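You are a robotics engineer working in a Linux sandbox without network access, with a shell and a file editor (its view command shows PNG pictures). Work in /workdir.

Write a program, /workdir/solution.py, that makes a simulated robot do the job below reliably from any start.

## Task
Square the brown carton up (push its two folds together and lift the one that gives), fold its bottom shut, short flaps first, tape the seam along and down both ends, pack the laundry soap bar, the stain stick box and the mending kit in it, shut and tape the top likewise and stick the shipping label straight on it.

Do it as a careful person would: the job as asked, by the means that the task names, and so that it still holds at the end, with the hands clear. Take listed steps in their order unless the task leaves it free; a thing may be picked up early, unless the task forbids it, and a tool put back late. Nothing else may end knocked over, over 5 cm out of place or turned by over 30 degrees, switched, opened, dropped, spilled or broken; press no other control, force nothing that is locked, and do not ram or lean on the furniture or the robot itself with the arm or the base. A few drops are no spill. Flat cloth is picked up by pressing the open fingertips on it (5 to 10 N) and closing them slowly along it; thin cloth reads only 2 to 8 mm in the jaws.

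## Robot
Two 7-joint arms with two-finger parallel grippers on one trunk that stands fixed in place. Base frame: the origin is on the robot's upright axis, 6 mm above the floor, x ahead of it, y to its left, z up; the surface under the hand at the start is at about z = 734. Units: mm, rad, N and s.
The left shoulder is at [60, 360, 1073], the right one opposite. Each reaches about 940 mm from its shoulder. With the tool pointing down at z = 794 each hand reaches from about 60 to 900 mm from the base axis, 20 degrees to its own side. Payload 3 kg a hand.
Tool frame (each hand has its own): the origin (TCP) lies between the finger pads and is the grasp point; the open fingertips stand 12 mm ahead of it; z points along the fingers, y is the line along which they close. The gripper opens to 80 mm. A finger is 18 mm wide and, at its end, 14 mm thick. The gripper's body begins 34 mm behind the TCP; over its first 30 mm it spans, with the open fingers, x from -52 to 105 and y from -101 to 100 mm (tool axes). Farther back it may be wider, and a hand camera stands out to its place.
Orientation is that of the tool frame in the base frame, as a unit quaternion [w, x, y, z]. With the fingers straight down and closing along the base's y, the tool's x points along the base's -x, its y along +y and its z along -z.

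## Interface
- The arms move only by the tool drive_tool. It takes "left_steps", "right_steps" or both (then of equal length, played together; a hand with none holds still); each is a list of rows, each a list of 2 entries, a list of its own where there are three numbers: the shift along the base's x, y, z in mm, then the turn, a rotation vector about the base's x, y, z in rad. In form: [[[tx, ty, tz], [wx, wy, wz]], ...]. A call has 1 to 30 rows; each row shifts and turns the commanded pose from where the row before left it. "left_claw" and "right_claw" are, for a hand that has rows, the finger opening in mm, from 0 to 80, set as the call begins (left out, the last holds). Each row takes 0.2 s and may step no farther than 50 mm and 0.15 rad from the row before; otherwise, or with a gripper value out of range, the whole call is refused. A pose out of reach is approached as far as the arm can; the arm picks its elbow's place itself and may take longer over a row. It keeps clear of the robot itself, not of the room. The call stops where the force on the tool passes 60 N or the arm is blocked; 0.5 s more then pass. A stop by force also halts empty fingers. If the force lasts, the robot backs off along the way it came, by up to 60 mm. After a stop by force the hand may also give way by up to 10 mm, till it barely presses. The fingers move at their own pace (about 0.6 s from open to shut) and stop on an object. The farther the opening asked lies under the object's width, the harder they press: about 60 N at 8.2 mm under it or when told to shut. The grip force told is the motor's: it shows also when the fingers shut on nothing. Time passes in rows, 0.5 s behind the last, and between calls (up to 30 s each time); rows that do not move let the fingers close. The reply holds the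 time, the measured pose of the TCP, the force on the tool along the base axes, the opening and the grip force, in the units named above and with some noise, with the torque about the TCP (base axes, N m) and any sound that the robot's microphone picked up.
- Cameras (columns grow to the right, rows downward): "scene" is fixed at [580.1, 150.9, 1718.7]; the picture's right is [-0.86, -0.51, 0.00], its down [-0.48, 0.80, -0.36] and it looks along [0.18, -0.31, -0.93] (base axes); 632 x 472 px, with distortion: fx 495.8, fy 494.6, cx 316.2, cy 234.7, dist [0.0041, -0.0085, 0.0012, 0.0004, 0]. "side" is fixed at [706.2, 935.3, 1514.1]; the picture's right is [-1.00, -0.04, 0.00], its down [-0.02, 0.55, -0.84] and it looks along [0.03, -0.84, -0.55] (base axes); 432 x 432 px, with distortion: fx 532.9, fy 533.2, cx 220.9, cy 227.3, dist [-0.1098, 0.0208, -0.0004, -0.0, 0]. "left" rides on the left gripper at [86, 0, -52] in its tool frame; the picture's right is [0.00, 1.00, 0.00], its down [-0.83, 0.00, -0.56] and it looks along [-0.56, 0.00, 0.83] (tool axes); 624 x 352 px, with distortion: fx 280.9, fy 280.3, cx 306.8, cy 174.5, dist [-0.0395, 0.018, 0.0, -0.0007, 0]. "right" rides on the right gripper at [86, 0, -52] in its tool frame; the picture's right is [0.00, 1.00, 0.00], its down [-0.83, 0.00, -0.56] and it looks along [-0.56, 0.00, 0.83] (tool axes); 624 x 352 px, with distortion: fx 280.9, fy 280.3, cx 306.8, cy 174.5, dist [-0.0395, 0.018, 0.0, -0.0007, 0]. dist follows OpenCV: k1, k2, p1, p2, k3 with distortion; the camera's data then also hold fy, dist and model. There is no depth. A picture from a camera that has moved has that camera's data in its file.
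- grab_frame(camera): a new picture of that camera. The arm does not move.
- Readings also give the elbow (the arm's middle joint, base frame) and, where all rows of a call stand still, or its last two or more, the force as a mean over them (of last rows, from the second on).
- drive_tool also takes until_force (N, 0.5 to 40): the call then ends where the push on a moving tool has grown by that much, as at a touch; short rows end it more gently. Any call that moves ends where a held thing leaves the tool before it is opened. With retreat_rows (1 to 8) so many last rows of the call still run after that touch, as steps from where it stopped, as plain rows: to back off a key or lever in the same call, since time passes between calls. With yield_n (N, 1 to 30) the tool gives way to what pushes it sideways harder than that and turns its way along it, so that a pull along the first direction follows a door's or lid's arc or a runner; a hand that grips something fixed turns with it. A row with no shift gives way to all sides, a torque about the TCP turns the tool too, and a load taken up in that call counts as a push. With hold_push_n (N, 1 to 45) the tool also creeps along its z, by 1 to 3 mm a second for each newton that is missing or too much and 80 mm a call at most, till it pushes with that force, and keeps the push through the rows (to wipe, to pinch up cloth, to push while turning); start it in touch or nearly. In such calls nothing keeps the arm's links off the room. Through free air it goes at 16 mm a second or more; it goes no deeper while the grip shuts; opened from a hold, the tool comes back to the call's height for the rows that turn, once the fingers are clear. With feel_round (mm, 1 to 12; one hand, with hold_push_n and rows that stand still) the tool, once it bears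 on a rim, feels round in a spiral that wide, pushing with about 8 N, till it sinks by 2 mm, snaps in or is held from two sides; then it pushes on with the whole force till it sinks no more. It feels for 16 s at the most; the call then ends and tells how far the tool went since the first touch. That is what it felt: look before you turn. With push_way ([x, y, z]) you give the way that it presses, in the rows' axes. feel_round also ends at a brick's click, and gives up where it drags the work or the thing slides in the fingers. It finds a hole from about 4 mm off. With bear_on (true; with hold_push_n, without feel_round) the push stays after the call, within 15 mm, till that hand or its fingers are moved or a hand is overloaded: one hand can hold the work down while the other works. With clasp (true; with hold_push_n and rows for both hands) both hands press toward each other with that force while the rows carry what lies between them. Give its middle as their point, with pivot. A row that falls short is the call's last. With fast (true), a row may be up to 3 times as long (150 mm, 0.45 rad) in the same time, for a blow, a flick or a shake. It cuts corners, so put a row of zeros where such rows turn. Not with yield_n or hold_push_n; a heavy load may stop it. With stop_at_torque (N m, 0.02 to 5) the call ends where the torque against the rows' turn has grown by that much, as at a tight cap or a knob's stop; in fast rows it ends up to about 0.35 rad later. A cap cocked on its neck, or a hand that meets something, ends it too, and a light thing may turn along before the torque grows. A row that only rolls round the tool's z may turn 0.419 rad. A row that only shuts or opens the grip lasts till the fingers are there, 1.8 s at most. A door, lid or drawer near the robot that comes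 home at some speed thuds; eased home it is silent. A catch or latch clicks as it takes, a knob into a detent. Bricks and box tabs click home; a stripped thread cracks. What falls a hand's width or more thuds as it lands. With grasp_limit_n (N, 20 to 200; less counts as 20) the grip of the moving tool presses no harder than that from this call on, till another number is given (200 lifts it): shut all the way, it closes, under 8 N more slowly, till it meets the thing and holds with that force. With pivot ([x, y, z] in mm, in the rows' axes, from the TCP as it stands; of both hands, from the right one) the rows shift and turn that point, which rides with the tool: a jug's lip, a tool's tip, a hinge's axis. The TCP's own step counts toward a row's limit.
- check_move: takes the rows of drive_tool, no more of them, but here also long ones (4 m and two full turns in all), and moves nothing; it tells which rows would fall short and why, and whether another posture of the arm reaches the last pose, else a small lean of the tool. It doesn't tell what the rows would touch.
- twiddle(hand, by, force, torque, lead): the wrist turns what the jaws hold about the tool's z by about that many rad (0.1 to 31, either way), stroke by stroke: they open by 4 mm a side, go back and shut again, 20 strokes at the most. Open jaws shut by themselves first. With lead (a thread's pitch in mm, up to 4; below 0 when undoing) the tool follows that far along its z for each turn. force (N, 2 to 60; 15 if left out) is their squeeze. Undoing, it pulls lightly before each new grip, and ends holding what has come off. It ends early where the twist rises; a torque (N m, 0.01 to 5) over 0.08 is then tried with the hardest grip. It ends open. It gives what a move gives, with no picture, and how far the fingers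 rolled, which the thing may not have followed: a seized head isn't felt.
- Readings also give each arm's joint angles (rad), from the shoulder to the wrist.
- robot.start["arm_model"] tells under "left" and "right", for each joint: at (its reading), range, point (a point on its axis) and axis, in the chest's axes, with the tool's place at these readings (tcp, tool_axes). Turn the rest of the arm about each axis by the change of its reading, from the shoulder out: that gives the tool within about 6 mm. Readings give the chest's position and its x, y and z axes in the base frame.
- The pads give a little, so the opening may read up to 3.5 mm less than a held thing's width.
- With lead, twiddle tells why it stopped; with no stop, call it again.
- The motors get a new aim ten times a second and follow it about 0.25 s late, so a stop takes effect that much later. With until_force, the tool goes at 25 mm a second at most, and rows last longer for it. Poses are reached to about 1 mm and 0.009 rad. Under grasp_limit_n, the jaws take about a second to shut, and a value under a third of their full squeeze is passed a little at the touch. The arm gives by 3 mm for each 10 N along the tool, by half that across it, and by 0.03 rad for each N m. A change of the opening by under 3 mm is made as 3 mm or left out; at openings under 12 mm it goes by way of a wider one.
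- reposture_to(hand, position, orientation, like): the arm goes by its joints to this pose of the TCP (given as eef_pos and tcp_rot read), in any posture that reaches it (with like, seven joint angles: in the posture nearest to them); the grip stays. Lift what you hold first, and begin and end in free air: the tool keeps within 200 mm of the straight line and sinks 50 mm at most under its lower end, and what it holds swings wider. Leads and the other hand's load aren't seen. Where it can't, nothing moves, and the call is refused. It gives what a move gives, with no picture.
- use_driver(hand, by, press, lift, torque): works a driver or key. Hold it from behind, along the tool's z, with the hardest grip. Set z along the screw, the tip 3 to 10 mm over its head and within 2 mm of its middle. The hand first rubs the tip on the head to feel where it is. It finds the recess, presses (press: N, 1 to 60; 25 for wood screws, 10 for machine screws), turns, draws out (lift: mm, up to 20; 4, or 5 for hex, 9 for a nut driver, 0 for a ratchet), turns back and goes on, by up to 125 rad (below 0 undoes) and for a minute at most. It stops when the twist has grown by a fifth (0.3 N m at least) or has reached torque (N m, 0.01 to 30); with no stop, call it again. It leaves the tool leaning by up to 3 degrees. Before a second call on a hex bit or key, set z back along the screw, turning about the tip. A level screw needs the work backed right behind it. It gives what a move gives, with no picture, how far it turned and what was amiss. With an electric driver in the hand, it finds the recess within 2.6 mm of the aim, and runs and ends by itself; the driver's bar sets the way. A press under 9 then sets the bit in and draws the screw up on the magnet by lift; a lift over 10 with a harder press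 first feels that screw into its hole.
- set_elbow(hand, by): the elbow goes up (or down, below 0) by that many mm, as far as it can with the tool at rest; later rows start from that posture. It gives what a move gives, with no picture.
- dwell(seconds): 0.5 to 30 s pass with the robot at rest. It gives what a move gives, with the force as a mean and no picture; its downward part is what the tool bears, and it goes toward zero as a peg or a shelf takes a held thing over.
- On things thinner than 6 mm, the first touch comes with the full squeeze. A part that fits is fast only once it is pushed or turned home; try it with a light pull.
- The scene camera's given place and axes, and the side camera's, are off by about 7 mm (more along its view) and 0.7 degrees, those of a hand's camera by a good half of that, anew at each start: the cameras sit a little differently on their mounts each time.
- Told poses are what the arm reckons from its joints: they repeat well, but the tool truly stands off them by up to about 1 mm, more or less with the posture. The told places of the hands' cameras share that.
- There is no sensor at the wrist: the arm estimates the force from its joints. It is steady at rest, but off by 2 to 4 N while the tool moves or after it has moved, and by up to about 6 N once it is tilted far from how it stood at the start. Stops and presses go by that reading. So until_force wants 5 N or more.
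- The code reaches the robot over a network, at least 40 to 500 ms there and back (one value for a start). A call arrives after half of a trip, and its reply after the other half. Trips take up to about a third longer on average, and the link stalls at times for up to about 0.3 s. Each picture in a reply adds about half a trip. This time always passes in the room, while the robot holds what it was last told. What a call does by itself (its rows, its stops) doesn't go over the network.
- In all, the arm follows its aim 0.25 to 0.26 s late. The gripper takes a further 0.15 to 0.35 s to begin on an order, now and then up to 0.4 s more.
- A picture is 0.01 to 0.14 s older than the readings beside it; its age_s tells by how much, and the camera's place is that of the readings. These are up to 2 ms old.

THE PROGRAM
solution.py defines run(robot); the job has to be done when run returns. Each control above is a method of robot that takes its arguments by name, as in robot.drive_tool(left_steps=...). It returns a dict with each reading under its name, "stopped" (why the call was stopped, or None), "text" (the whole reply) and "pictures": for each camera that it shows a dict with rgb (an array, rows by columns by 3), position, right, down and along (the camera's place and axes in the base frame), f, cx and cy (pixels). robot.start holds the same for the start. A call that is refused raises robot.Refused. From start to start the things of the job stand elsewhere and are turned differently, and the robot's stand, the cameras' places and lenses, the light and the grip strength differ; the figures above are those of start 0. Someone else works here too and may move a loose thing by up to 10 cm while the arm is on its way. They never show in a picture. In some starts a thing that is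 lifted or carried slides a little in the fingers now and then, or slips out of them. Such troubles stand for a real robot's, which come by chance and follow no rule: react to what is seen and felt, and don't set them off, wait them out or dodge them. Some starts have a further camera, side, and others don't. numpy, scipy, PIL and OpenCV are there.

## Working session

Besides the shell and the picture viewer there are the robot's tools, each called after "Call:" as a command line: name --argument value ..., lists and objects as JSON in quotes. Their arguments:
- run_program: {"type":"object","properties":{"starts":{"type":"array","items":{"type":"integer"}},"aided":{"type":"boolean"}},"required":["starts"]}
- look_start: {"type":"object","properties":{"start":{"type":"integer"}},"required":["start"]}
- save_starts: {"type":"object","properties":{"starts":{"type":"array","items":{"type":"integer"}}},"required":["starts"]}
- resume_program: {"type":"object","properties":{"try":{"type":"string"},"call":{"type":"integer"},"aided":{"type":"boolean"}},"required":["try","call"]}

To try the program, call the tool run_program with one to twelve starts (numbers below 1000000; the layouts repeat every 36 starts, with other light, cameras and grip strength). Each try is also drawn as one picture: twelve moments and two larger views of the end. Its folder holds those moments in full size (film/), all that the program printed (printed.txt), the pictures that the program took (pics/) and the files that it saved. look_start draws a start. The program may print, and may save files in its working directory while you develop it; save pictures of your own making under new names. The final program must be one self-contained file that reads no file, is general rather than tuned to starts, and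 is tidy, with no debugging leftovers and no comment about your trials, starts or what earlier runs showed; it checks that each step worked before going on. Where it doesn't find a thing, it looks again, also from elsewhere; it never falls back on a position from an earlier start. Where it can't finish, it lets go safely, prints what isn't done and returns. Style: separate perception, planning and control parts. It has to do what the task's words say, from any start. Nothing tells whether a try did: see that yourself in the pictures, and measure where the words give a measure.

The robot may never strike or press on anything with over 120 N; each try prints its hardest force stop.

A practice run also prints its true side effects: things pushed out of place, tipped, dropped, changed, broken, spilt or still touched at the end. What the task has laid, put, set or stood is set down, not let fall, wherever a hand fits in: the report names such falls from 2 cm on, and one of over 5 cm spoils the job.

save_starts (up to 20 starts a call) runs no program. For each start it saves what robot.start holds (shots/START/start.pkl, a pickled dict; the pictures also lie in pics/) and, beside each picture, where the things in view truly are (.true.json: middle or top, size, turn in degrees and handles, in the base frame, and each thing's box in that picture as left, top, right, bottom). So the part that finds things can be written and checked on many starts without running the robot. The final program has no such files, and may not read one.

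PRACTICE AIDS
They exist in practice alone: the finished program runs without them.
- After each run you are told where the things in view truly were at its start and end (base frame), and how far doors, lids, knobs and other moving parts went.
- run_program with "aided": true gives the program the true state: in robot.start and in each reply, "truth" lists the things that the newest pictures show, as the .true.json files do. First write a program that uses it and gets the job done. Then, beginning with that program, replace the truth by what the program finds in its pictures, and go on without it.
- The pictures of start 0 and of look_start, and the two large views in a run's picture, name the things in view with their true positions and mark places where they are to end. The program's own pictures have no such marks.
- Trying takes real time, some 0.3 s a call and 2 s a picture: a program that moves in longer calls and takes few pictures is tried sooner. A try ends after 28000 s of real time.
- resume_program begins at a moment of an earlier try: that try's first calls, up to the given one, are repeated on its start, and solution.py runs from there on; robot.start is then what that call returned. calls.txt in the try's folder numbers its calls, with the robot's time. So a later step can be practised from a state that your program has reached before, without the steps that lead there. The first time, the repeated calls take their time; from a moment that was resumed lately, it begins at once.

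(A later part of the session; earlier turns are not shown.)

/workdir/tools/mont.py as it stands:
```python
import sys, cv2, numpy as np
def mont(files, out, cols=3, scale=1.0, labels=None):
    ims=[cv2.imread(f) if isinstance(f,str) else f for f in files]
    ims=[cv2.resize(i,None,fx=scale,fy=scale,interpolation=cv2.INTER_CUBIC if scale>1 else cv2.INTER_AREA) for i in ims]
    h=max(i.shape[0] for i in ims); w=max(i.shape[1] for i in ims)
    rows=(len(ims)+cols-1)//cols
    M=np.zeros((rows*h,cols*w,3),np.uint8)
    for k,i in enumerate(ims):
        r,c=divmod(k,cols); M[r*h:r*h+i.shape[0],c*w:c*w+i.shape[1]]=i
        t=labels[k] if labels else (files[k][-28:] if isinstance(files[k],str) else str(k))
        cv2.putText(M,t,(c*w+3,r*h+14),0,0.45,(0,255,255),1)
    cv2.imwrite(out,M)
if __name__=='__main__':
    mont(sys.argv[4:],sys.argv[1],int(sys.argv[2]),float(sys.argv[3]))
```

Call:
run_program --starts '[2051,2052,2053,2054,2055,2056,2057,2058,2059,2060,2061,2062]'

```text
start 2051: the program ran to its end; ended at 2027 s after 944 calls; force stops 0; side effects: none; picture: runs/115_start2051/film.png
truly, at the start (base frame, mm): brown carton middle [661.0, -124.0, 741.0], turned -84.0 degrees; laundry soap bar middle [561.0, 67.0, 756.0], turned 6.0 degrees; brown carton inside top [617.0, -128.0, 828.0], turned -84.0 degrees; stain stick box middle [553.0, 147.0, 757.0], turned 6.0 degrees; mending kit middle [658.0, 152.0, 753.0], turned -84.0 degrees; shipping label middle [764.0, 143.0, 814.0], turned -84.0 degrees; brown carton front bottom flap middle [568.0, -133.0, 741.0], turned to 0.0 degrees (shut 90.0, open 0.0); brown carton left bottom flap middle [568.0, -98.0, 748.0], turned to 0.0 degrees (shut 90.0, open 0.0); brown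 carton back bottom flap middle [586.0, -302.0, 751.0], turned to 0.0 degrees (shut 90.0, open 0.0); brown carton right bottom flap middle [593.0, -337.0, 744.0], turned to -0.0 degrees (shut 90.0, open 0.0); brown carton left wall middle [658.0, -89.0, 748.0], turned to 2.0 degrees (shut 90.0, open 0.0); label feeder middle [790.0, 146.0, 777.0], turned -84.0 degrees; brown carton back wall middle [679.0, -293.0, 751.0], turned to 178.0 degrees (shut 90.0, open 0.0); brown carton left top flap middle [747.0, -79.0, 748.0], turned to 0.0 degrees (shut 90.0, open 0.0); brown carton front top flap middle [755.0, -114.0, 741.0], turned to 0.0 degrees (shut 90.0, open 0.0); brown carton back top flap middle [772.0, -283.0, 751.0], turned to 0.0 degrees (shut 90.0, open 0.0)
truly, at the end (base frame, mm): brown carton middle [696.0, 32.0, 791.0], turned -10.0 degrees; laundry soap bar middle [661.0, -61.0, 762.0], turned -99.0 degrees; brown carton inside top [682.0, -53.0, 747.0], turned -10.0 degrees; stain stick box middle [704.0, -88.0, 763.0], turned 82.0 degrees; mending kit middle [674.0, -88.0, 794.0], turned -98.0 degrees; shipping label middle [689.0, -9.0, 844.0], turned -99.0 degrees
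truly, parts that move: brown carton front bottom flap turns from 90 (shut) to 0 (open) degrees: 0 at the start, -0.2 to 90.3 on the way, 90 at the end; brown carton left bottom flap turns from 90 (shut) to 0 (open) degrees: 0 at the start, 0 to 152.1 on the way, 89.7 at the end; brown carton back bottom flap turns from 90 (shut) to 0 (open) degrees: 0 at the start, -0.3 to 90.3 on the way, 90 at the end; brown carton right bottom flap turns from 90 (shut) to 0 (open) degrees: -0 at the start, -0 to 153.7 on the way, 89.7 at the end; brown carton left wall turns from 90 (shut) to 0 (open) degrees: 2 at the start, 2 to 135 on the way, 87.9 at the end; brown carton back wall turns from 90 (shut) to 0 (open) degrees: 178 at the start, 45 to 178 on the way, 92.1 at the end; brown carton left top flap turns from 90 (shut) to 0 (open) degrees: 0 at the start, -0.2 to 153.4 on the way, 91.9 at the end; brown carton front top flap turns from 90 (shut) to 0 (open) degrees: 0 at the start, 0 to 90.3 on the way, 90.2 at the end

start 2052: the program ran to its end; ended at 1532 s after 716 calls; force stops 0; side effects: none; picture: runs/115_start2052/film.png
truly, at the start (base frame, mm): brown carton middle [716.0, -137.0, 735.0], turned -95.0 degrees; laundry soap bar middle [659.0, 50.0, 751.0], turned -174.0 degrees; brown carton inside top [671.0, -133.0, 822.0], turned -95.0 degrees; stain stick box middle [668.0, 144.0, 752.0], turned 12.0 degrees; mending kit middle [778.0, 85.0, 748.0], turned -120.0 degrees; shipping label middle [893.0, 109.0, 809.0], turned -104.0 degrees; brown carton back bottom flap middle [607.0, -297.0, 745.0], turned to 0.0 degrees (shut 90.0, open 0.0); brown carton back wall middle [700.0, -306.0, 745.0], turned to 178.0 degrees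 (shut 90.0, open 0.0); brown carton back top flap middle [794.0, -314.0, 745.0], turned to 0.0 degrees (shut 90.0, open 0.0); brown carton left bottom flap middle [629.0, -94.0, 742.0], turned to 0.0 degrees (shut 90.0, open 0.0); brown carton front bottom flap middle [622.0, -128.0, 735.0], turned to 0.0 degrees (shut 90.0, open 0.0); blue tape gun middle [757.0, -561.0, 763.0], turned 14.0 degrees; brown carton left wall middle [719.0, -102.0, 742.0], turned to 2.0 degrees (shut 90.0, open 0.0)
truly, at the end (base frame, mm): brown carton middle [701.0, 22.0, 786.0], turned -10.0 degrees; laundry soap bar middle [707.0, -78.0, 756.0], turned -100.0 degrees; brown carton inside top [685.0, -63.0, 742.0], turned -10.0 degrees; stain stick box middle [659.0, -88.0, 758.0], turned 80.0 degrees; mending kit middle [675.0, -97.0, 789.0], turned -98.0 degrees; shipping label middle [695.0, -18.0, 839.0], turned -100.0 degrees
truly, parts that move: brown carton back bottom flap turns from 90 (shut) to 0 (open) degrees: 0 at the start, -0.4 to 90.3 on the way, 90 at the end; brown carton back wall turns from 90 (shut) to 0 (open) degrees: 178 at the start, 45 to 178 on the way, 92.2 at the end; brown carton back top flap turns from 90 (shut) to 0 (open) degrees: 0 at the start, -0.1 to 90.3 on the way, 90.2 at the end; brown carton left bottom flap turns from 90 (shut) to 0 (open) degrees: 0 at the start, 0 to 151.8 on the way, 89.7 at the end; brown carton front bottom flap turns from 90 (shut) to 0 (open) degrees: 0 at the start, 0 to 90.3 on the way, 90 at the end; brown carton left wall turns from 90 (shut) to 0 (open) degrees: 2 at the start, 2 to 135 on the way, 87.8 at the end; brown carton right bottom flap turns from 90 (shut) to 0 (open) degrees: -0 at the start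, -0 to 153.3 on the way, 89.7 at the end; brown carton left top flap turns from 90 (shut) to 0 (open) degrees: 0 at the start, 0 to 154.4 on the way, 92.5 at the end

start 2053: the program ran to its end; ended at 1462 s after 615 calls; force stops 1, the hardest at 60 N; side effects: none; picture: runs/115_start2053/film.png
truly, at the start (base frame, mm): brown carton middle [583.0, 7.0, 751.0], turned -93.0 degrees; laundry soap bar middle [420.0, 140.0, 766.0], turned -88.0 degrees; brown carton inside top [539.0, 9.0, 838.0], turned -93.0 degrees; stain stick box middle [450.0, 238.0, 767.0], turned 16.0 degrees; mending kit middle [571.0, 213.0, 763.0], turned -86.0 degrees; shipping label middle [675.0, 251.0, 824.0], turned -109.0 degrees; brown carton back bottom flap middle [481.0, -158.0, 761.0], turned to 0.0 degrees (shut 90.0, open 0.0); brown carton front bottom flap middle [490.0, 12.0, 751.0], turned to 0.0 degrees (shut 90.0, open 0.0); brown carton left bottom flap middle [495.0, 47.0, 758.0], turned to 0.0 degrees (shut 90.0, open 0.0); brown carton back wall middle [575.0, -163.0, 761.0], turned to 178.0 degrees (shut 90.0, open 0.0); brown carton right bottom flap middle [483.0, -193.0, 754.0], turned to -0.0 degrees (shut 90.0, open 0.0); brown carton left wall middle [585.0, 42.0, 758.0], turned to 2.0 degrees (shut 90.0, open 0.0); brown carton right wall middle [573.0, -198.0, 754.0], turned to 2.0 degrees (shut 90.0, open 0.0); brown carton back top flap middle [668.0, -168.0, 761.0], turned to 0.0 degrees (shut 90.0, open 0.0); brown carton front top flap middle [677.0, 2.0, 751.0], turned to 0.0 degrees (shut 90.0, open 0.0); brown carton left top flap middle [675.0, 37.0, 758.0], turned to 0.0 degrees (shut 90.0, open 0.0)
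truly, at the end (base frame, mm): brown carton middle [624.0, -43.0, 802.0], turned -180.0 degrees; laundry soap bar middle [649.0, 56.0, 772.0], turned -91.0 degrees; brown carton inside top [623.0, 44.0, 757.0], turned -180.0 degrees; stain stick box middle [602.0, 74.0, 773.0], turned -91.0 degrees; mending kit middle [630.0, 80.0, 804.0], turned -92.0 degrees; shipping label middle [624.0, 91.0, 854.0], turned -89.0 degrees
truly, parts that move: brown carton back bottom flap turns from 90 (shut) to 0 (open) degrees: 0 at the start, 0 to 90.3 on the way, 90 at the end; brown carton front bottom flap turns from 90 (shut) to 0 (open) degrees: 0 at the start, 0 to 90.3 on the way, 90 at the end; brown carton left bottom flap turns from 90 (shut) to 0 (open) degrees: 0 at the start, 0 to 152.5 on the way, 89.7 at the end; brown carton back wall turns from 90 (shut) to 0 (open) degrees: 178 at the start, 45 to 178 on the way, 88 at the end; brown carton right bottom flap turns from 90 (shut) to 0 (open) degrees: -0 at the start, -0 to 149.7 on the way, 89.7 at the end; brown carton left wall turns from 90 (shut) to 0 (open) degrees: 2 at the start, 2 to 135 on the way, 92 at the end; brown carton right wall turns from 90 (shut) to 0 (open) degrees: 2 at the start, 2 to 135 on the way, 92 at the end; brown carton back top flap turns from 90 (shut) to 0 (open) degrees: 0 at the start, -0.3 to 90.4 on the way, 90.3 at the end

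start 2054: the program ran to its end; ended at 1327 s after 583 calls; force stops 0; side effects: none; picture: runs/115_start2054/film.png
truly, at the start (base frame, mm): brown carton middle [602.0, -132.0, 735.0], turned -84.0 degrees; laundry soap bar middle [576.0, 73.0, 750.0], turned 175.0 degrees; brown carton inside top [557.0, -137.0, 821.0], turned -84.0 degrees; stain stick box middle [439.0, 116.0, 751.0], turned -74.0 degrees; mending kit middle [608.0, 188.0, 747.0], turned -167.0 degrees; shipping label middle [728.0, 148.0, 808.0], turned -100.0 degrees; brown carton back wall middle [618.0, -301.0, 744.0], turned to 178.0 degrees (shut 90.0, open 0.0); brown carton back top flap middle [712.0, -292.0, 744.0], turned to 0.0 degrees (shut 90.0, open 0.0); brown carton back bottom flap middle [525.0, -310.0, 744.0], turned to 0.0 degrees (shut 90.0, open 0.0); brown carton left wall middle [598.0, -97.0, 741.0], turned to 2.0 degrees (shut 90.0, open 0.0); brown carton front top flap middle [695.0, -123.0, 735.0], turned to 0.0 degrees (shut 90.0, open 0.0); brown carton left top flap middle [688.0, -88.0, 741.0], turned to 0.0 degrees (shut 90.0, open 0.0); brown carton front bottom flap middle [508.0, -141.0, 735.0], turned to 0.0 degrees (shut 90.0, open 0.0); brown carton left bottom flap middle [509.0, -106.0, 741.0], turned to 0.0 degrees (shut 90.0, open 0.0); label feeder middle [754.0, 144.0, 770.0], turned -100.0 degrees; blue tape gun middle [752.0, -485.0, 762.0], turned 3.0 degrees
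truly, at the end (base frame, mm): brown carton middle [683.0, 29.0, 785.0], turned -10.0 degrees; laundry soap bar middle [647.0, -63.0, 756.0], turned 80.0 degrees; brown carton inside top [667.0, -56.0, 741.0], turned -10.0 degrees; stain stick box middle [691.0, -89.0, 757.0], turned 81.0 degrees; mending kit middle [659.0, -91.0, 788.0], turned -98.0 degrees; shipping label middle [677.0, -13.0, 838.0], turned -99.0 degrees
truly, parts that move: brown carton back wall turns from 90 (shut) to 0 (open) degrees: 178 at the start, 45 to 178 on the way, 92 at the end; brown carton back top flap turns from 90 (shut) to 0 (open) degrees: 0 at the start, -0.5 to 90.3 on the way, 90.2 at the end; brown carton back bottom flap turns from 90 (shut) to 0 (open) degrees: 0 at the start, 0 to 90.3 on the way, 90 at the end; brown carton left wall turns from 90 (shut) to 0 (open) degrees: 2 at the start, 2 to 135 on the way, 88 at the end; brown carton front top flap turns from 90 (shut) to 0 (open) degrees: 0 at the start, 0 to 90.4 on the way, 90.3 at the end; brown carton left top flap turns from 90 (shut) to 0 (open) degrees: 0 at the start, -0.3 to 156 on the way, 93.7 at the end; brown carton front bottom flap turns from 90 (shut) to 0 (open) degrees: 0 at the start, 0 to 90.4 on the way, 90 at the end; brown carton left bottom flap turns from 90 (shut) to 0 (open) degrees: 0 at the start, 0 to 152.7 on the way, 89.7 at the end

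start 2055: the program ran to its end; ended at 1275 s after 532 calls; force stops 0; side effects: none; picture: runs/115_start2055/film.png
truly, at the start (base frame, mm): brown carton middle [733.0, -156.0, 733.0], turned -93.0 degrees; laundry soap bar middle [771.0, 35.0, 748.0], turned -1.0 degrees; brown carton inside top [688.0, -154.0, 820.0], turned -93.0 degrees; stain stick box middle [643.0, 34.0, 749.0], turned 3.0 degrees; mending kit middle [716.0, 130.0, 745.0], turned -55.0 degrees; shipping label middle [920.0, 139.0, 806.0], turned -70.0 degrees; brown carton back bottom flap middle [630.0, -321.0, 743.0], turned to 0.0 degrees (shut 90.0, open 0.0); brown carton front bottom flap middle [639.0, -151.0, 733.0], turned to 0.0 degrees (shut 90.0, open 0.0); brown carton left bottom flap middle [645.0, -116.0, 740.0], turned to 0.0 degrees (shut 90.0, open 0.0); brown carton right bottom flap middle [632.0, -356.0, 736.0], turned to -0.0 degrees (shut 90.0, open 0.0); brown carton back wall middle [724.0, -326.0, 743.0], turned to 178.0 degrees (shut 90.0, open 0.0); brown carton left wall middle [735.0, -121.0, 740.0], turned to 2.0 degrees (shut 90.0, open 0.0); brown carton right wall middle [722.0, -361.0, 736.0], turned to 2.0 degrees (shut 90.0, open 0.0); brown carton back top flap middle [818.0, -331.0, 743.0], turned to 0.0 degrees (shut 90.0, open 0.0); brown carton front top flap middle [827.0, -161.0, 733.0], turned to 0.0 degrees (shut 90.0, open 0.0); brown carton left top flap middle [825.0, -126.0, 740.0], turned to 0.0 degrees (shut 90.0, open 0.0)
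truly, at the end (base frame, mm): brown carton middle [699.0, -232.0, 783.0], turned 170.0 degrees; laundry soap bar middle [687.0, -159.0, 754.0], turned 77.0 degrees; brown carton inside top [715.0, -147.0, 739.0], turned 170.0 degrees; stain stick box middle [733.0, -176.0, 755.0], turned 80.0 degrees; mending kit middle [699.0, -178.0, 786.0], turned 81.0 degrees; shipping label middle [716.0, -105.0, 836.0], turned -99.0 degrees
truly, parts that move: brown carton back bottom flap turns from 90 (shut) to 0 (open) degrees: 0 at the start, -0.3 to 90.3 on the way, 90 at the end; brown carton front bottom flap turns from 90 (shut) to 0 (open) degrees: 0 at the start, -0.2 to 90.3 on the way, 90 at the end; brown carton left bottom flap turns from 90 (shut) to 0 (open) degrees: 0 at the start, 0 to 152.7 on the way, 89.7 at the end; brown carton right bottom flap turns from 90 (shut) to 0 (open) degrees: -0 at the start, -0 to 150.4 on the way, 89.7 at the end; brown carton back wall turns from 90 (shut) to 0 (open) degrees: 178 at the start, 45 to 178 on the way, 92.2 at the end; brown carton left wall turns from 90 (shut) to 0 (open) degrees: 2 at the start, 2 to 135 on the way, 87.8 at the end; brown carton right wall turns from 90 (shut) to 0 (open) degrees: 2 at the start, 2 to 135 on the way, 87.8 at the end; brown carton back top flap turns from 90 (shut) to 0 (open) degrees: 0 at the start, -0.1 to 90.4 on the way, 90.2 at the end

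start 2056: the program ran to its end; ended at 1519 s after 565 calls; force stops 0; side effects: none; picture: runs/115_start2056/film.png
truly, at the start (base frame, mm): brown carton middle [639.0, -221.0, 748.0], turned -103.0 degrees; laundry soap bar middle [577.0, -14.0, 763.0], turned 161.0 degrees; brown carton inside top [596.0, -211.0, 835.0], turned -103.0 degrees; stain stick box middle [554.0, 94.0, 764.0], turned 159.0 degrees; mending kit middle [661.0, 114.0, 760.0], turned -93.0 degrees; shipping label middle [759.0, 27.0, 822.0], turned -103.0 degrees; brown carton back bottom flap middle [510.0, -365.0, 758.0], turned to 0.0 degrees (shut 90.0, open 0.0); label feeder middle [785.0, 21.0, 784.0], turned -103.0 degrees; brown carton back wall middle [601.0, -386.0, 758.0], turned to 178.0 degrees (shut 90.0, open 0.0); brown carton front bottom flap middle [548.0, -200.0, 748.0], turned to 0.0 degrees (shut 90.0, open 0.0); brown carton left bottom flap middle [559.0, -166.0, 755.0], turned to 0.0 degrees (shut 90.0, open 0.0); brown carton left wall middle [647.0, -187.0, 755.0], turned to 2.0 degrees (shut 90.0, open 0.0); brown carton back top flap middle [693.0, -407.0, 758.0], turned to 0.0 degrees (shut 90.0, open 0.0); brown carton front top flap middle [731.0, -242.0, 748.0], turned to 0.0 degrees (shut 90.0, open 0.0); brown carton left top flap middle [735.0, -207.0, 755.0], turned to 0.0 degrees (shut 90.0, open 0.0)
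truly, at the end (base frame, mm): brown carton middle [679.0, -227.0, 799.0], turned 166.0 degrees; laundry soap bar middle [677.0, -148.0, 769.0], turned 77.0 degrees; brown carton inside top [700.0, -143.0, 754.0], turned 166.0 degrees; stain stick box middle [718.0, -177.0, 770.0], turned -103.0 degrees; mending kit middle [688.0, -178.0, 801.0], turned 75.0 degrees; shipping label middle [710.0, -98.0, 851.0], turned -104.0 degrees
truly, parts that move: brown carton back bottom flap turns from 90 (shut) to 0 (open) degrees: 0 at the start, 0 to 90.4 on the way, 90 at the end; brown carton back wall turns from 90 (shut) to 0 (open) degrees: 178 at the start, 45 to 178 on the way, 89.3 at the end; brown carton front bottom flap turns from 90 (shut) to 0 (open) degrees: 0 at the start, 0 to 90.4 on the way, 90 at the end; brown carton left bottom flap turns from 90 (shut) to 0 (open) degrees: 0 at the start, 0 to 153.4 on the way, 89.7 at the end; brown carton left wall turns from 90 (shut) to 0 (open) degrees: 2 at the start, 2 to 135 on the way, 90.7 at the end; brown carton back top flap turns from 90 (shut) to 0 (open) degrees: 0 at the start, -0.1 to 90.3 on the way, 90.2 at the end; brown carton front top flap turns from 90 (shut) to 0 (open) degrees: 0 at the start, -0.1 to 90.3 on the way, 90.2 at the end; brown carton left top flap turns from 90 (shut) to 0 (open) degrees: 0 at the start, -0.2 to 150.2 on the way, 90.3 at the end

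start 2057: the program ran to its end; ended at 1320 s after 569 calls; force stops 0; side effects: none; picture: runs/115_start2057/film.png
truly, at the start (base frame, mm): brown carton middle [677.0, -107.0, 746.0], turned -87.0 degrees; laundry soap bar middle [543.0, 58.0, 761.0], turned 34.0 degrees; brown carton inside top [633.0, -109.0, 832.0], turned -87.0 degrees; stain stick box middle [539.0, 174.0, 762.0], turned -4.0 degrees; mending kit middle [695.0, 100.0, 758.0], turned 112.0 degrees; shipping label middle [794.0, 154.0, 819.0], turned -87.0 degrees; brown carton back bottom flap middle [592.0, -281.0, 755.0], turned to 0.0 degrees (shut 90.0, open 0.0); label feeder middle [820.0, 156.0, 781.0], turned -87.0 degrees; brown carton right bottom flap middle [598.0, -316.0, 749.0], turned to -0.0 degrees (shut 90.0, open 0.0); brown carton front bottom flap middle [583.0, -111.0, 746.0], turned to 0.0 degrees (shut 90.0, open 0.0); brown carton left bottom flap middle [586.0, -76.0, 752.0], turned to 0.0 degrees (shut 90.0, open 0.0); brown carton back wall middle [686.0, -276.0, 755.0], turned to 178.0 degrees (shut 90.0, open 0.0); brown carton right wall middle [687.0, -312.0, 749.0], turned to 2.0 degrees (shut 90.0, open 0.0); brown carton left wall middle [675.0, -72.0, 752.0], turned to 2.0 degrees (shut 90.0, open 0.0); brown carton back top flap middle [779.0, -272.0, 755.0], turned to 0.0 degrees (shut 90.0, open 0.0); brown carton right top flap middle [777.0, -307.0, 749.0], turned to -0.0 degrees (shut 90.0, open 0.0)
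truly, at the end (base frame, mm): brown carton middle [705.0, 15.0, 796.0], turned -10.0 degrees; laundry soap bar middle [672.0, -78.0, 766.0], turned 81.0 degrees; brown carton inside top [691.0, -70.0, 752.0], turned -10.0 degrees; stain stick box middle [717.0, -105.0, 768.0], turned 82.0 degrees; mending kit middle [682.0, -107.0, 799.0], turned -98.0 degrees; shipping label middle [699.0, -27.0, 849.0], turned -99.0 degrees
truly, parts that move: brown carton back bottom flap turns from 90 (shut) to 0 (open) degrees: 0 at the start, -0.7 to 90.3 on the way, 90 at the end; brown carton right bottom flap turns from 90 (shut) to 0 (open) degrees: -0 at the start, -0 to 150.6 on the way, 89.7 at the end; brown carton front bottom flap turns from 90 (shut) to 0 (open) degrees: 0 at the start, -0.2 to 90.3 on the way, 90 at the end; brown carton left bottom flap turns from 90 (shut) to 0 (open) degrees: 0 at the start, 0 to 149.2 on the way, 89.7 at the end; brown carton back wall turns from 90 (shut) to 0 (open) degrees: 178 at the start, 45 to 178 on the way, 92.1 at the end; brown carton right wall turns from 90 (shut) to 0 (open) degrees: 2 at the start, 2 to 135 on the way, 87.9 at the end; brown carton left wall turns from 90 (shut) to 0 (open) degrees: 2 at the start, 2 to 135 on the way, 87.9 at the end; brown carton back top flap turns from 90 (shut) to 0 (open) degrees: 0 at the start, -0.2 to 90.3 on the way, 90.2 at the end

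start 2058: the program ran to its end; ended at 1165 s after 510 calls; force stops 0; side effects: none; picture: runs/115_start2058/film.png
truly, at the start (base frame, mm): brown carton middle [725.0, -70.0, 745.0], turned -94.0 degrees; laundry soap bar middle [719.0, 110.0, 760.0], turned 167.0 degrees; brown carton inside top [680.0, -67.0, 831.0], turned -94.0 degrees; stain stick box middle [627.0, 218.0, 761.0], turned -135.0 degrees; mending kit middle [769.0, 202.0, 757.0], turned -94.0 degrees; shipping label middle [873.0, 175.0, 818.0], turned -94.0 degrees; brown carton back bottom flap middle [619.0, -233.0, 754.0], turned to 0.0 degrees (shut 90.0, open 0.0); brown carton front bottom flap middle [631.0, -64.0, 745.0], turned to 0.0 degrees (shut 90.0, open 0.0); brown carton left bottom flap middle [637.0, -29.0, 751.0], turned to 0.0 degrees (shut 90.0, open 0.0); brown carton right bottom flap middle [620.0, -268.0, 748.0], turned to -0.0 degrees (shut 90.0, open 0.0); brown carton back wall middle [712.0, -240.0, 754.0], turned to 178.0 degrees (shut 90.0, open 0.0); brown carton left wall middle [727.0, -35.0, 751.0], turned to 2.0 degrees (shut 90.0, open 0.0); brown carton right wall middle [710.0, -275.0, 748.0], turned to 2.0 degrees (shut 90.0, open 0.0); brown carton back top flap middle [806.0, -246.0, 754.0], turned to 0.0 degrees (shut 90.0, open 0.0); label feeder middle [898.0, 173.0, 780.0], turned -94.0 degrees; brown carton front top flap middle [818.0, -77.0, 745.0], turned to 0.0 degrees (shut 90.0, open 0.0)
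truly, at the end (base frame, mm): brown carton middle [677.0, -147.0, 795.0], turned 169.0 degrees; laundry soap bar middle [712.0, -76.0, 766.0], turned -100.0 degrees; brown carton inside top [693.0, -62.0, 751.0], turned 169.0 degrees; stain stick box middle [662.0, -85.0, 766.0], turned -99.0 degrees; mending kit middle [691.0, -98.0, 798.0], turned -98.0 degrees; shipping label middle [696.0, -17.0, 848.0], turned -100.0 degrees
truly, parts that move: brown carton back bottom flap turns from 90 (shut) to 0 (open) degrees: 0 at the start, 0 to 90.3 on the way, 90 at the end; brown carton front bottom flap turns from 90 (shut) to 0 (open) degrees: 0 at the start, 0 to 90.3 on the way, 90 at the end; brown carton left bottom flap turns from 90 (shut) to 0 (open) degrees: 0 at the start, 0 to 152.1 on the way, 89.7 at the end; brown carton right bottom flap turns from 90 (shut) to 0 (open) degrees: -0 at the start, -0 to 151.4 on the way, 89.7 at the end; brown carton back wall turns from 90 (shut) to 0 (open) degrees: 178 at the start, 45 to 178 on the way, 92.2 at the end; brown carton left wall turns from 90 (shut) to 0 (open) degrees: 2 at the start, 2 to 135 on the way, 87.8 at the end; brown carton right wall turns from 90 (shut) to 0 (open) degrees: 2 at the start, 2 to 135 on the way, 87.8 at the end; brown carton back top flap turns from 90 (shut) to 0 (open) degrees: 0 at the start, -0.5 to 90.3 on the way, 90.2 at the end

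start 2059: the program ran to its end; ended at 1494 s after 600 calls; force stops 0; side effects: none; picture: runs/115_start2059/film.png
truly, at the start (base frame, mm): brown carton middle [540.0, -236.0, 735.0], turned -87.0 degrees; laundry soap bar middle [470.0, -1.0, 751.0], turned 158.0 degrees; brown carton inside top [495.0, -238.0, 822.0], turned -87.0 degrees; stain stick box middle [527.0, 77.0, 752.0], turned 177.0 degrees; mending kit middle [616.0, -24.0, 748.0], turned -24.0 degrees; shipping label middle [791.0, -1.0, 809.0], turned -83.0 degrees; brown carton back wall middle [548.0, -405.0, 745.0], turned to 178.0 degrees (shut 90.0, open 0.0); brown carton back top flap middle [642.0, -401.0, 745.0], turned to 0.0 degrees (shut 90.0, open 0.0); brown carton back bottom flap middle [454.0, -410.0, 745.0], turned to 0.0 degrees (shut 90.0, open 0.0); brown carton right wall middle [550.0, -440.0, 738.0], turned to 2.0 degrees (shut 90.0, open 0.0); brown carton right bottom flap middle [460.0, -445.0, 738.0], turned to -0.0 degrees (shut 90.0, open 0.0); brown carton left wall middle [538.0, -200.0, 742.0], turned to 2.0 degrees (shut 90.0, open 0.0); brown carton left bottom flap middle [448.0, -205.0, 742.0], turned to 0.0 degrees (shut 90.0, open 0.0); brown carton front top flap middle [634.0, -231.0, 735.0], turned to 0.0 degrees (shut 90.0, open 0.0); brown carton front bottom flap middle [446.0, -240.0, 735.0], turned to 0.0 degrees (shut 90.0, open 0.0); brown carton left top flap middle [628.0, -196.0, 742.0], turned to 0.0 degrees (shut 90.0, open 0.0)
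truly, at the end (base frame, mm): brown carton middle [602.0, -363.0, 786.0], turned -170.0 degrees; laundry soap bar middle [604.0, -263.0, 756.0], turned -79.0 degrees; brown carton inside top [586.0, -277.0, 741.0], turned -170.0 degrees; stain stick box middle [555.0, -252.0, 757.0], turned 100.0 degrees; mending kit middle [584.0, -240.0, 789.0], turned 102.0 degrees; shipping label middle [573.0, -236.0, 838.0], turned -79.0 degrees; blue tape gun middle [608.0, -598.0, 763.0], turned 4.0 degrees; brown carton right top flap middle [506.0, -291.0, 833.0], turned to 90.2 degrees (shut 90.0, open 0.0); brown carton right wall middle [464.0, -299.0, 786.0], turned to 88.3 degrees (shut 90.0, open 0.0); brown carton front top flap middle [594.0, -320.0, 836.0], turned to 90.3 degrees (shut 90.0, open 0.0)
truly, parts that move: brown carton back wall turns from 90 (shut) to 0 (open) degrees: 178 at the start, 45 to 178 on the way, 91.7 at the end; brown carton back top flap turns from 90 (shut) to 0 (open) degrees: 0 at the start, -0.5 to 90.4 on the way, 90.2 at the end; brown carton back bottom flap turns from 90 (shut) to 0 (open) degrees: 0 at the start, 0 to 90.4 on the way, 90 at the end; brown carton right wall turns from 90 (shut) to 0 (open) degrees: 2 at the start, 2 to 135 on the way, 88.3 at the end; brown carton right bottom flap turns from 90 (shut) to 0 (open) degrees: -0 at the start, -0 to 153.3 on the way, 89.7 at the end; brown carton left wall turns from 90 (shut) to 0 (open) degrees: 2 at the start, 2 to 135 on the way, 88.3 at the end; brown carton left bottom flap turns from 90 (shut) to 0 (open) degrees: 0 at the start, 0 to 149.4 on the way, 89.7 at the end; brown carton front top flap turns from 90 (shut) to 0 (open) degrees: 0 at the start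, -0.6 to 90.4 on the way, 90.3 at the end

start 2060: the program ran to its end; ended at 1758 s after 798 calls; force stops 0; side effects: none; picture: runs/115_start2060/film.png
truly, at the start (base frame, mm): brown carton middle [600.0, -112.0, 741.0], turned -70.0 degrees; laundry soap bar middle [608.0, 75.0, 756.0], turned -8.0 degrees; brown carton inside top [559.0, -127.0, 828.0], turned -70.0 degrees; stain stick box middle [502.0, 192.0, 757.0], turned -120.0 degrees; mending kit middle [597.0, 182.0, 753.0], turned -89.0 degrees; shipping label middle [736.0, 168.0, 814.0], turned -90.0 degrees; brown carton back wall middle [660.0, -271.0, 751.0], turned to 178.0 degrees (shut 90.0, open 0.0); brown carton left wall middle [588.0, -79.0, 748.0], turned to 2.0 degrees (shut 90.0, open 0.0); brown carton back bottom flap middle [572.0, -304.0, 751.0], turned to 0.0 degrees (shut 90.0, open 0.0); brown carton front bottom flap middle [512.0, -145.0, 741.0], turned to 0.0 degrees (shut 90.0, open 0.0); brown carton left bottom flap middle [504.0, -110.0, 748.0], turned to 0.0 degrees (shut 90.0, open 0.0); brown carton right wall middle [672.0, -304.0, 744.0], turned to 2.0 degrees (shut 90.0, open 0.0); brown carton back top flap middle [748.0, -238.0, 751.0], turned to 0.0 degrees (shut 90.0, open 0.0); brown carton right bottom flap middle [588.0, -335.0, 744.0], turned to -0.0 degrees (shut 90.0, open 0.0); brown carton front top flap middle [688.0, -79.0, 741.0], turned to 0.0 degrees (shut 90.0, open 0.0); brown carton left top flap middle [672.0, -48.0, 748.0], turned to 0.0 degrees (shut 90.0, open 0.0)
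truly, at the end (base frame, mm): brown carton middle [679.0, -154.0, 792.0], turned 170.0 degrees; laundry soap bar middle [667.0, -73.0, 762.0], turned -99.0 degrees; stain stick box middle [713.0, -101.0, 763.0], turned -100.0 degrees; mending kit middle [680.0, -100.0, 794.0], turned 81.0 degrees; shipping label middle [697.0, -23.0, 844.0], turned -99.0 degrees; blue tape gun middle [661.0, -534.0, 768.0], turned 20.0 degrees
truly, parts that move: brown carton back wall turns from 90 (shut) to 0 (open) degrees: 178 at the start, 45 to 178 on the way, 92.2 at the end; brown carton left wall turns from 90 (shut) to 0 (open) degrees: 2 at the start, 2 to 135 on the way, 87.8 at the end; brown carton back bottom flap turns from 90 (shut) to 0 (open) degrees: 0 at the start, -0.3 to 90.3 on the way, 90 at the end; brown carton front bottom flap turns from 90 (shut) to 0 (open) degrees: 0 at the start, 0 to 90.3 on the way, 90 at the end; brown carton left bottom flap turns from 90 (shut) to 0 (open) degrees: 0 at the start, 0 to 151.3 on the way, 89.7 at the end; brown carton right wall turns from 90 (shut) to 0 (open) degrees: 2 at the start, 2 to 135 on the way, 87.8 at the end; brown carton back top flap turns from 90 (shut) to 0 (open) degrees: 0 at the start, 0 to 90.3 on the way, 90.2 at the end; brown carton right bottom flap turns from 90 (shut) to 0 (open) degrees: -0 at the start, -0 to 151.7 on the way, 89.7 at the end

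start 2061: the program ran to its end; ended at 1643 s after 632 calls; force stops 0; side effects: none; picture: runs/115_start2061/film.png
truly, at the start (base frame, mm): brown carton middle [779.0, -243.0, 745.0], turned -98.0 degrees; laundry soap bar middle [642.0, -47.0, 760.0], turned 124.0 degrees; brown carton inside top [735.0, -237.0, 831.0], turned -98.0 degrees; stain stick box middle [631.0, 48.0, 761.0], turned -7.0 degrees; mending kit middle [745.0, -23.0, 757.0], turned -82.0 degrees; shipping label middle [837.0, 18.0, 818.0], turned -95.0 degrees; brown carton back bottom flap middle [662.0, -398.0, 755.0], turned to 0.0 degrees (shut 90.0, open 0.0); brown carton right bottom flap middle [660.0, -433.0, 748.0], turned to -0.0 degrees (shut 90.0, open 0.0); brown carton back wall middle [754.0, -411.0, 755.0], turned to 178.0 degrees (shut 90.0, open 0.0); brown carton front bottom flap middle [686.0, -230.0, 745.0], turned to 0.0 degrees (shut 90.0, open 0.0); brown carton right wall middle [749.0, -446.0, 748.0], turned to 2.0 degrees (shut 90.0, open 0.0); brown carton left bottom flap middle [695.0, -196.0, 752.0], turned to 0.0 degrees (shut 90.0, open 0.0); label feeder middle [863.0, 16.0, 780.0], turned -95.0 degrees; brown carton left wall middle [784.0, -208.0, 752.0], turned to 2.0 degrees (shut 90.0, open 0.0); brown carton back top flap middle [847.0, -425.0, 755.0], turned to 0.0 degrees (shut 90.0, open 0.0); brown carton right top flap middle [838.0, -459.0, 748.0], turned to -0.0 degrees (shut 90.0, open 0.0)
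truly, at the end (base frame, mm): brown carton middle [735.0, -50.0, 795.0], turned -14.0 degrees; laundry soap bar middle [692.0, -142.0, 766.0], turned -102.0 degrees; brown carton inside top [713.0, -134.0, 751.0], turned -14.0 degrees; stain stick box middle [733.0, -170.0, 767.0], turned -103.0 degrees; mending kit middle [701.0, -170.0, 798.0], turned 78.0 degrees; shipping label middle [837.0, 18.0, 818.0], turned -95.0 degrees
truly, parts that move: brown carton back bottom flap turns from 90 (shut) to 0 (open) degrees: 0 at the start, -0.5 to 90.3 on the way, 90 at the end; brown carton right bottom flap turns from 90 (shut) to 0 (open) degrees: -0 at the start, -0 to 151.3 on the way, 89.7 at the end; brown carton back wall turns from 90 (shut) to 0 (open) degrees: 178 at the start, 45 to 178 on the way, 92.2 at the end; brown carton front bottom flap turns from 90 (shut) to 0 (open) degrees: 0 at the start, 0 to 90.3 on the way, 90 at the end; brown carton right wall turns from 90 (shut) to 0 (open) degrees: 2 at the start, 2 to 135 on the way, 87.8 at the end; brown carton left bottom flap turns from 90 (shut) to 0 (open) degrees: 0 at the start, 0 to 152.9 on the way, 89.7 at the end; brown carton left wall turns from 90 (shut) to 0 (open) degrees: 2 at the start, 2 to 135 on the way, 87.8 at the end; brown carton back top flap turns from 90 (shut) to 0 (open) degrees: 0 at the start, -1.4 to 90.4 on the way, 90.2 at the end
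Stopped: a hand fell short of its goal. Not done: stick the label on; put the tape gun back.

start 2062: the program ran to its end; ended at 1435 s after 644 calls; force stops 0; side effects: none; picture: runs/115_start2062/film.png
truly, at the start (base frame, mm): brown carton middle [715.0, -168.0, 743.0], turned -89.0 degrees; laundry soap bar middle [786.0, 19.0, 758.0], turned 3.0 degrees; brown carton inside top [670.0, -169.0, 830.0], turned -89.0 degrees; stain stick box middle [601.0, 137.0, 759.0], turned 2.0 degrees; mending kit middle [624.0, 56.0, 755.0], turned 157.0 degrees; shipping label middle [812.0, 119.0, 816.0], turned -88.0 degrees; brown carton back bottom flap middle [625.0, -340.0, 753.0], turned to 0.0 degrees (shut 90.0, open 0.0); brown carton back wall middle [719.0, -338.0, 753.0], turned to 178.0 degrees (shut 90.0, open 0.0); brown carton front bottom flap middle [621.0, -170.0, 743.0], turned to 0.0 degrees (shut 90.0, open 0.0); brown carton left bottom flap middle [624.0, -135.0, 750.0], turned to 0.0 degrees (shut 90.0, open 0.0); brown carton back top flap middle [813.0, -336.0, 753.0], turned to 0.0 degrees (shut 90.0, open 0.0); label feeder middle [838.0, 120.0, 779.0], turned -88.0 degrees; blue tape gun middle [732.0, -575.0, 770.0], turned 12.0 degrees; brown carton left wall middle [714.0, -133.0, 750.0], turned to 2.0 degrees (shut 90.0, open 0.0); brown carton front top flap middle [809.0, -166.0, 743.0], turned to 0.0 degrees (shut 90.0, open 0.0); brown carton left top flap middle [804.0, -131.0, 750.0], turned to 0.0 degrees (shut 90.0, open 0.0)
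truly, at the end (base frame, mm): brown carton middle [704.0, 19.0, 794.0], turned -10.0 degrees; laundry soap bar middle [668.0, -74.0, 764.0], turned 80.0 degrees; brown carton inside top [689.0, -66.0, 749.0], turned -10.0 degrees; stain stick box middle [713.0, -98.0, 765.0], turned 82.0 degrees; mending kit middle [680.0, -101.0, 796.0], turned 82.0 degrees; shipping label middle [697.0, -23.0, 846.0], turned -99.0 degrees
truly, parts that move: brown carton back bottom flap turns from 90 (shut) to 0 (open) degrees: 0 at the start, -0.6 to 90.3 on the way, 90 at the end; brown carton back wall turns from 90 (shut) to 0 (open) degrees: 178 at the start, 45 to 178 on the way, 92.2 at the end; brown carton front bottom flap turns from 90 (shut) to 0 (open) degrees: 0 at the start, -0.2 to 90.3 on the way, 90 at the end; brown carton left bottom flap turns from 90 (shut) to 0 (open) degrees: 0 at the start, 0 to 153.4 on the way, 89.7 at the end; brown carton back top flap turns from 90 (shut) to 0 (open) degrees: 0 at the start, -1.1 to 90.3 on the way, 90.2 at the end; brown carton left wall turns from 90 (shut) to 0 (open) degrees: 2 at the start, 2 to 135 on the way, 87.8 at the end; brown carton front top flap turns from 90 (shut) to 0 (open) degrees: 0 at the start, 0 to 90.3 on the way, 90.2 at the end; brown carton left top flap turns from 90 (shut) to 0 (open) degrees: 0 at the start, -1.5 to 154.6 on the way, 92.6 at the end
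```

```bash
cd /workdir; ls runs/115_start2061 runs/115_start2061/film | head -30 | tr '\n' ' '; tail -32 runs/115_start2061/calls.txt | cut -c1-230; echo; grep -n -B3 -A2 "passed its limit" runs/115_start2053/calls.txt | cut -c1-260; ls runs/115_start2061/pics | grep png | tail -5
```

```text
runs/115_start2061: calls.txt film film.png pics printed.txt solution.py  runs/115_start2061/film: 00_0s.png 01_59s.png 02_98s.png 03_164s.png 04_241s.png 05_383s.png 06_600s.png 07_822s.png 08_1069s.png 09_1251s.png 10_1462s.png 11_1643s.png 601 1572.4 s grab_frame
602 1577.2 s drive_tool
603 1579.4 s drive_tool
604 1579.8 s grab_frame
605 1586.2 s drive_tool
606 1587.7 s drive_tool
607 1589.1 s drive_tool
608 1589.5 s grab_frame
609 1595.6 s drive_tool
610 1597.0 s drive_tool
611 1598.3 s drive_tool
612 1598.6 s grab_frame
613 1601.8 s drive_tool
614 1603.2 s drive_tool
615 1603.6 s grab_frame
616 1606.5 s drive_tool
617 1607.9 s drive_tool
618 1608.3 s grab_frame
619 1610.5 s drive_tool
620 1611.9 s drive_tool
621 1612.2 s grab_frame
622 1614.9 s drive_tool
623 1616.4 s drive_tool
624 1616.7 s grab_frame
625 1619.3 s drive_tool
626 1620.7 s drive_tool
627 1621.0 s grab_frame
628 1628.0 s drive_tool
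629 1629.0 s drive_tool
630 1635.3 s drive_tool
631 1640.9 s reposture_to
632 1642.3 s drive_tool

671_left.png
674_left.png
677_left.png
680_left.png
684_left.png
```

```bash
cd /workdir && sed -n '/    # Label/,$p' src/40_job.py; sed -n '/    def label_spot/,$p' src/25_plan.py
```

```text
    # Label

    def stick_label(self):
        swing, slip = self.take_label()
        root = label_root(swing)
        for _ in range(3):
            spot = self.planner.label_spot()
            self.lay_label([spot @ pose @ root @ (root @ slip).inverse() for pose in laying(swing)])
            if (laid := self.eyes.laid_label()) or not (slip := self.bring_label(swing)):
                break
        self.arms.jaws("left", 80)
        self.smooth_label(laid or self.planner.label_spot())
        laid = self.eyes.laid_label()
        if laid is None or abs(wrap(laid.yaw - self.carton.yaw, np.pi)) > rad(6):
            raise Failure("the label is not seen lying straight on the carton")

    def take_label(self):
        """Peels the label off and brings it over the carton; gives the hand's swing and the label's slip in it."""
        arms = self.arms
        for _ in range(4):
            self.eyes.seek(LABEL)
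            swing, (stroke,) = needed(self.planner.labelling(), "take the label")
            peel = [self.scene.poses[LABEL] @ pose for pose in peeling(swing)]
            arms.travel(stroke)
            arms.go("left", *peel[1:3], step=8)
            arms.jaws("left", 0, limit=25)
            with arms.carrying():
                arms.go("left", *peel[3:], step=5)
                if slip := self.bring_label(swing):
                    return swing, slip
        raise Failure("the label could not be taken")

    def bring_label(self, swing):
        """Takes the left hand over the carton; gives the label's slip in it, or None if it holds none."""
        with contextlib.suppress(Failure):
            self.eyes.measure_standing(SHUT_HEIGHT, hands=["right"])
        arms, spot = self.arms, self.planner.label_spot()
        arms.travel(Stroke("left", [spot @ pose for pose in laying(swing)], 0, LABEL_BALLS), twist=.1, open_jaws=False)
        for azimuths in ((110, 90, 70), (70, 50)):
            views = self.eyes.look(spot.p + 50 * Z, {"right": azimuths}, 60, 280)
            if slip := held_label(arms.pose("left") @ label_root(swing), views):
                return slip
        return None

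    def lay_label(self, way):
        """Lays the label, and holds the carton while the finger is drawn off the label's glue, slowly and level.

        The jaws then shut again, so that a label which has stayed on the finger is held and can be laid anew.
        """
        arms = self.arms
        arms.go("left", *way, step=4, rest=2)
        holding = self.planner.steadying_beside(arms.obstacles(["right"], [CARTON]))
        if holding:
            with contextlib.suppress(FellShort):
                arms.travel(*holding.strokes)
                arms.shift(["right"], -48 * Z, step=6, rest=2)
        arms.jaws("left", 14)
        arms.shift(["left"], self.carton.R @ vec(-45, 0, 8), step=1.6, rest=5)
        arms.jaws("left", 0, limit=25)
        arms.shift(HANDS, 50 * Z, step=15)

    def smooth_label(self, label):
        arms, (stroke,) = self.arms, needed(self.planner.smoothing(label), "press the label down").strokes
        arms.travel(stroke, above=45)
        for pose in stroke.poses:
            arms.go(stroke.hand, pose + 25 * Z, step=20)
            arms.go(stroke.hand, pose + -5 * Z, step=6, rest=3)
            arms.go(stroke.hand, pose + 25 * Z, step=20)

    def withdraw(self):
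        """Lowers and lets go whatever is still held, and takes the hands clear."""
        arms = self.arms
        busy = [hand for hand in HANDS if hand not in arms.idle()]
        with contextlib.suppress(Failure, arms.robot.Refused):
            if busy:
                arms.shift(busy, -400 * Z, step=5, until_force=8)
                for hand in busy:
                    arms.jaws(hand, min(arms.gap(hand) + 30, 80))
        with contextlib.suppress(Failure, arms.robot.Refused):
            arms.park()


def run(robot):
    job = Job(robot)
    steps = job.steps()
    for done, (_, step) in enumerate(steps):
        try:
            step()
        except Exception as trouble:
            print(f"Stopped: {trouble}. Not done: " + "; ".join(name for name, _ in steps[done:]) + ".")
            break
    job.withdraw()
    def label_spot(self):
        return self.scene.poses[CARTON] @ Pose((0, 44, SHUT_HEIGHT))

    def _peeling(self, swing, *onward):
        return Stroke("left", [*(self.scene.poses[LABEL] @ pose for pose in peeling(swing)), *onward], 24)

    def _peeling_cost(self, carton, swing):
        return max(15 - self._room_beside(carton, SHUT_HEIGHT, self._peeling(swing)), 0) / 5

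    def labelling(self):
        """How far the left hand is swung aside as it peels and lays the label."""
        return self.choose(range(-45, 46, 5),
                           lambda swing: [self._peeling(swing, *(self.label_spot() @ pose for pose in laying(swing)))],
                           self.scene.obstacles(CARTON, LABEL),
                           lambda swing: abs(swing) / 60 + self._peeling_cost(self.scene.poses[CARTON], swing))

    def steadying_beside(self, obstacles):
        """Where the right hand holds the shut carton down while the left one is over it."""
        top = self.scene.poses[CARTON] + Z * SHUT_HEIGHT

        def strokes_of(option):
            x, lean = option
            return [Stroke("right", [top @ (steadying("right", up, lean) + x * X) for up in (40, 0)])]

        return self.choose(itertools.product(range(20, 101, 40), (30, 45, 60)), strokes_of, obstacles, room=60)

    def smoothing(self, label):
        """Which hand presses the laid label down, piece by piece."""
        def strokes_of(option):
            hand, lean = option
            slant = sin(lean) * unit(-label.local(self.arms[hand].points[1]) * (1, 1, 0))
            return [Stroke(hand, [label @ pressing(X * x, 0, slant) for x in (38, 0, -25, -45)], 24)]

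        return self.choose(itertools.product(HANDS, (0, 15)), strokes_of, self.scene.obstacles(CARTON),
                           lambda o: o[1] / 15)
```

```bash
cd /workdir && ls runs/115_start2061/pics | grep png | tail -9 | tr '\n' ' '; ./py tools/mont.py /tmp/n.png 3 0.7 $(ls runs/115_start2061/pics/*.png | tail -6)
```

```text
657_right.png 660_right.png 664_right.png 668_left.png 671_left.png 674_left.png 677_left.png 680_left.png 684_left.png 
```

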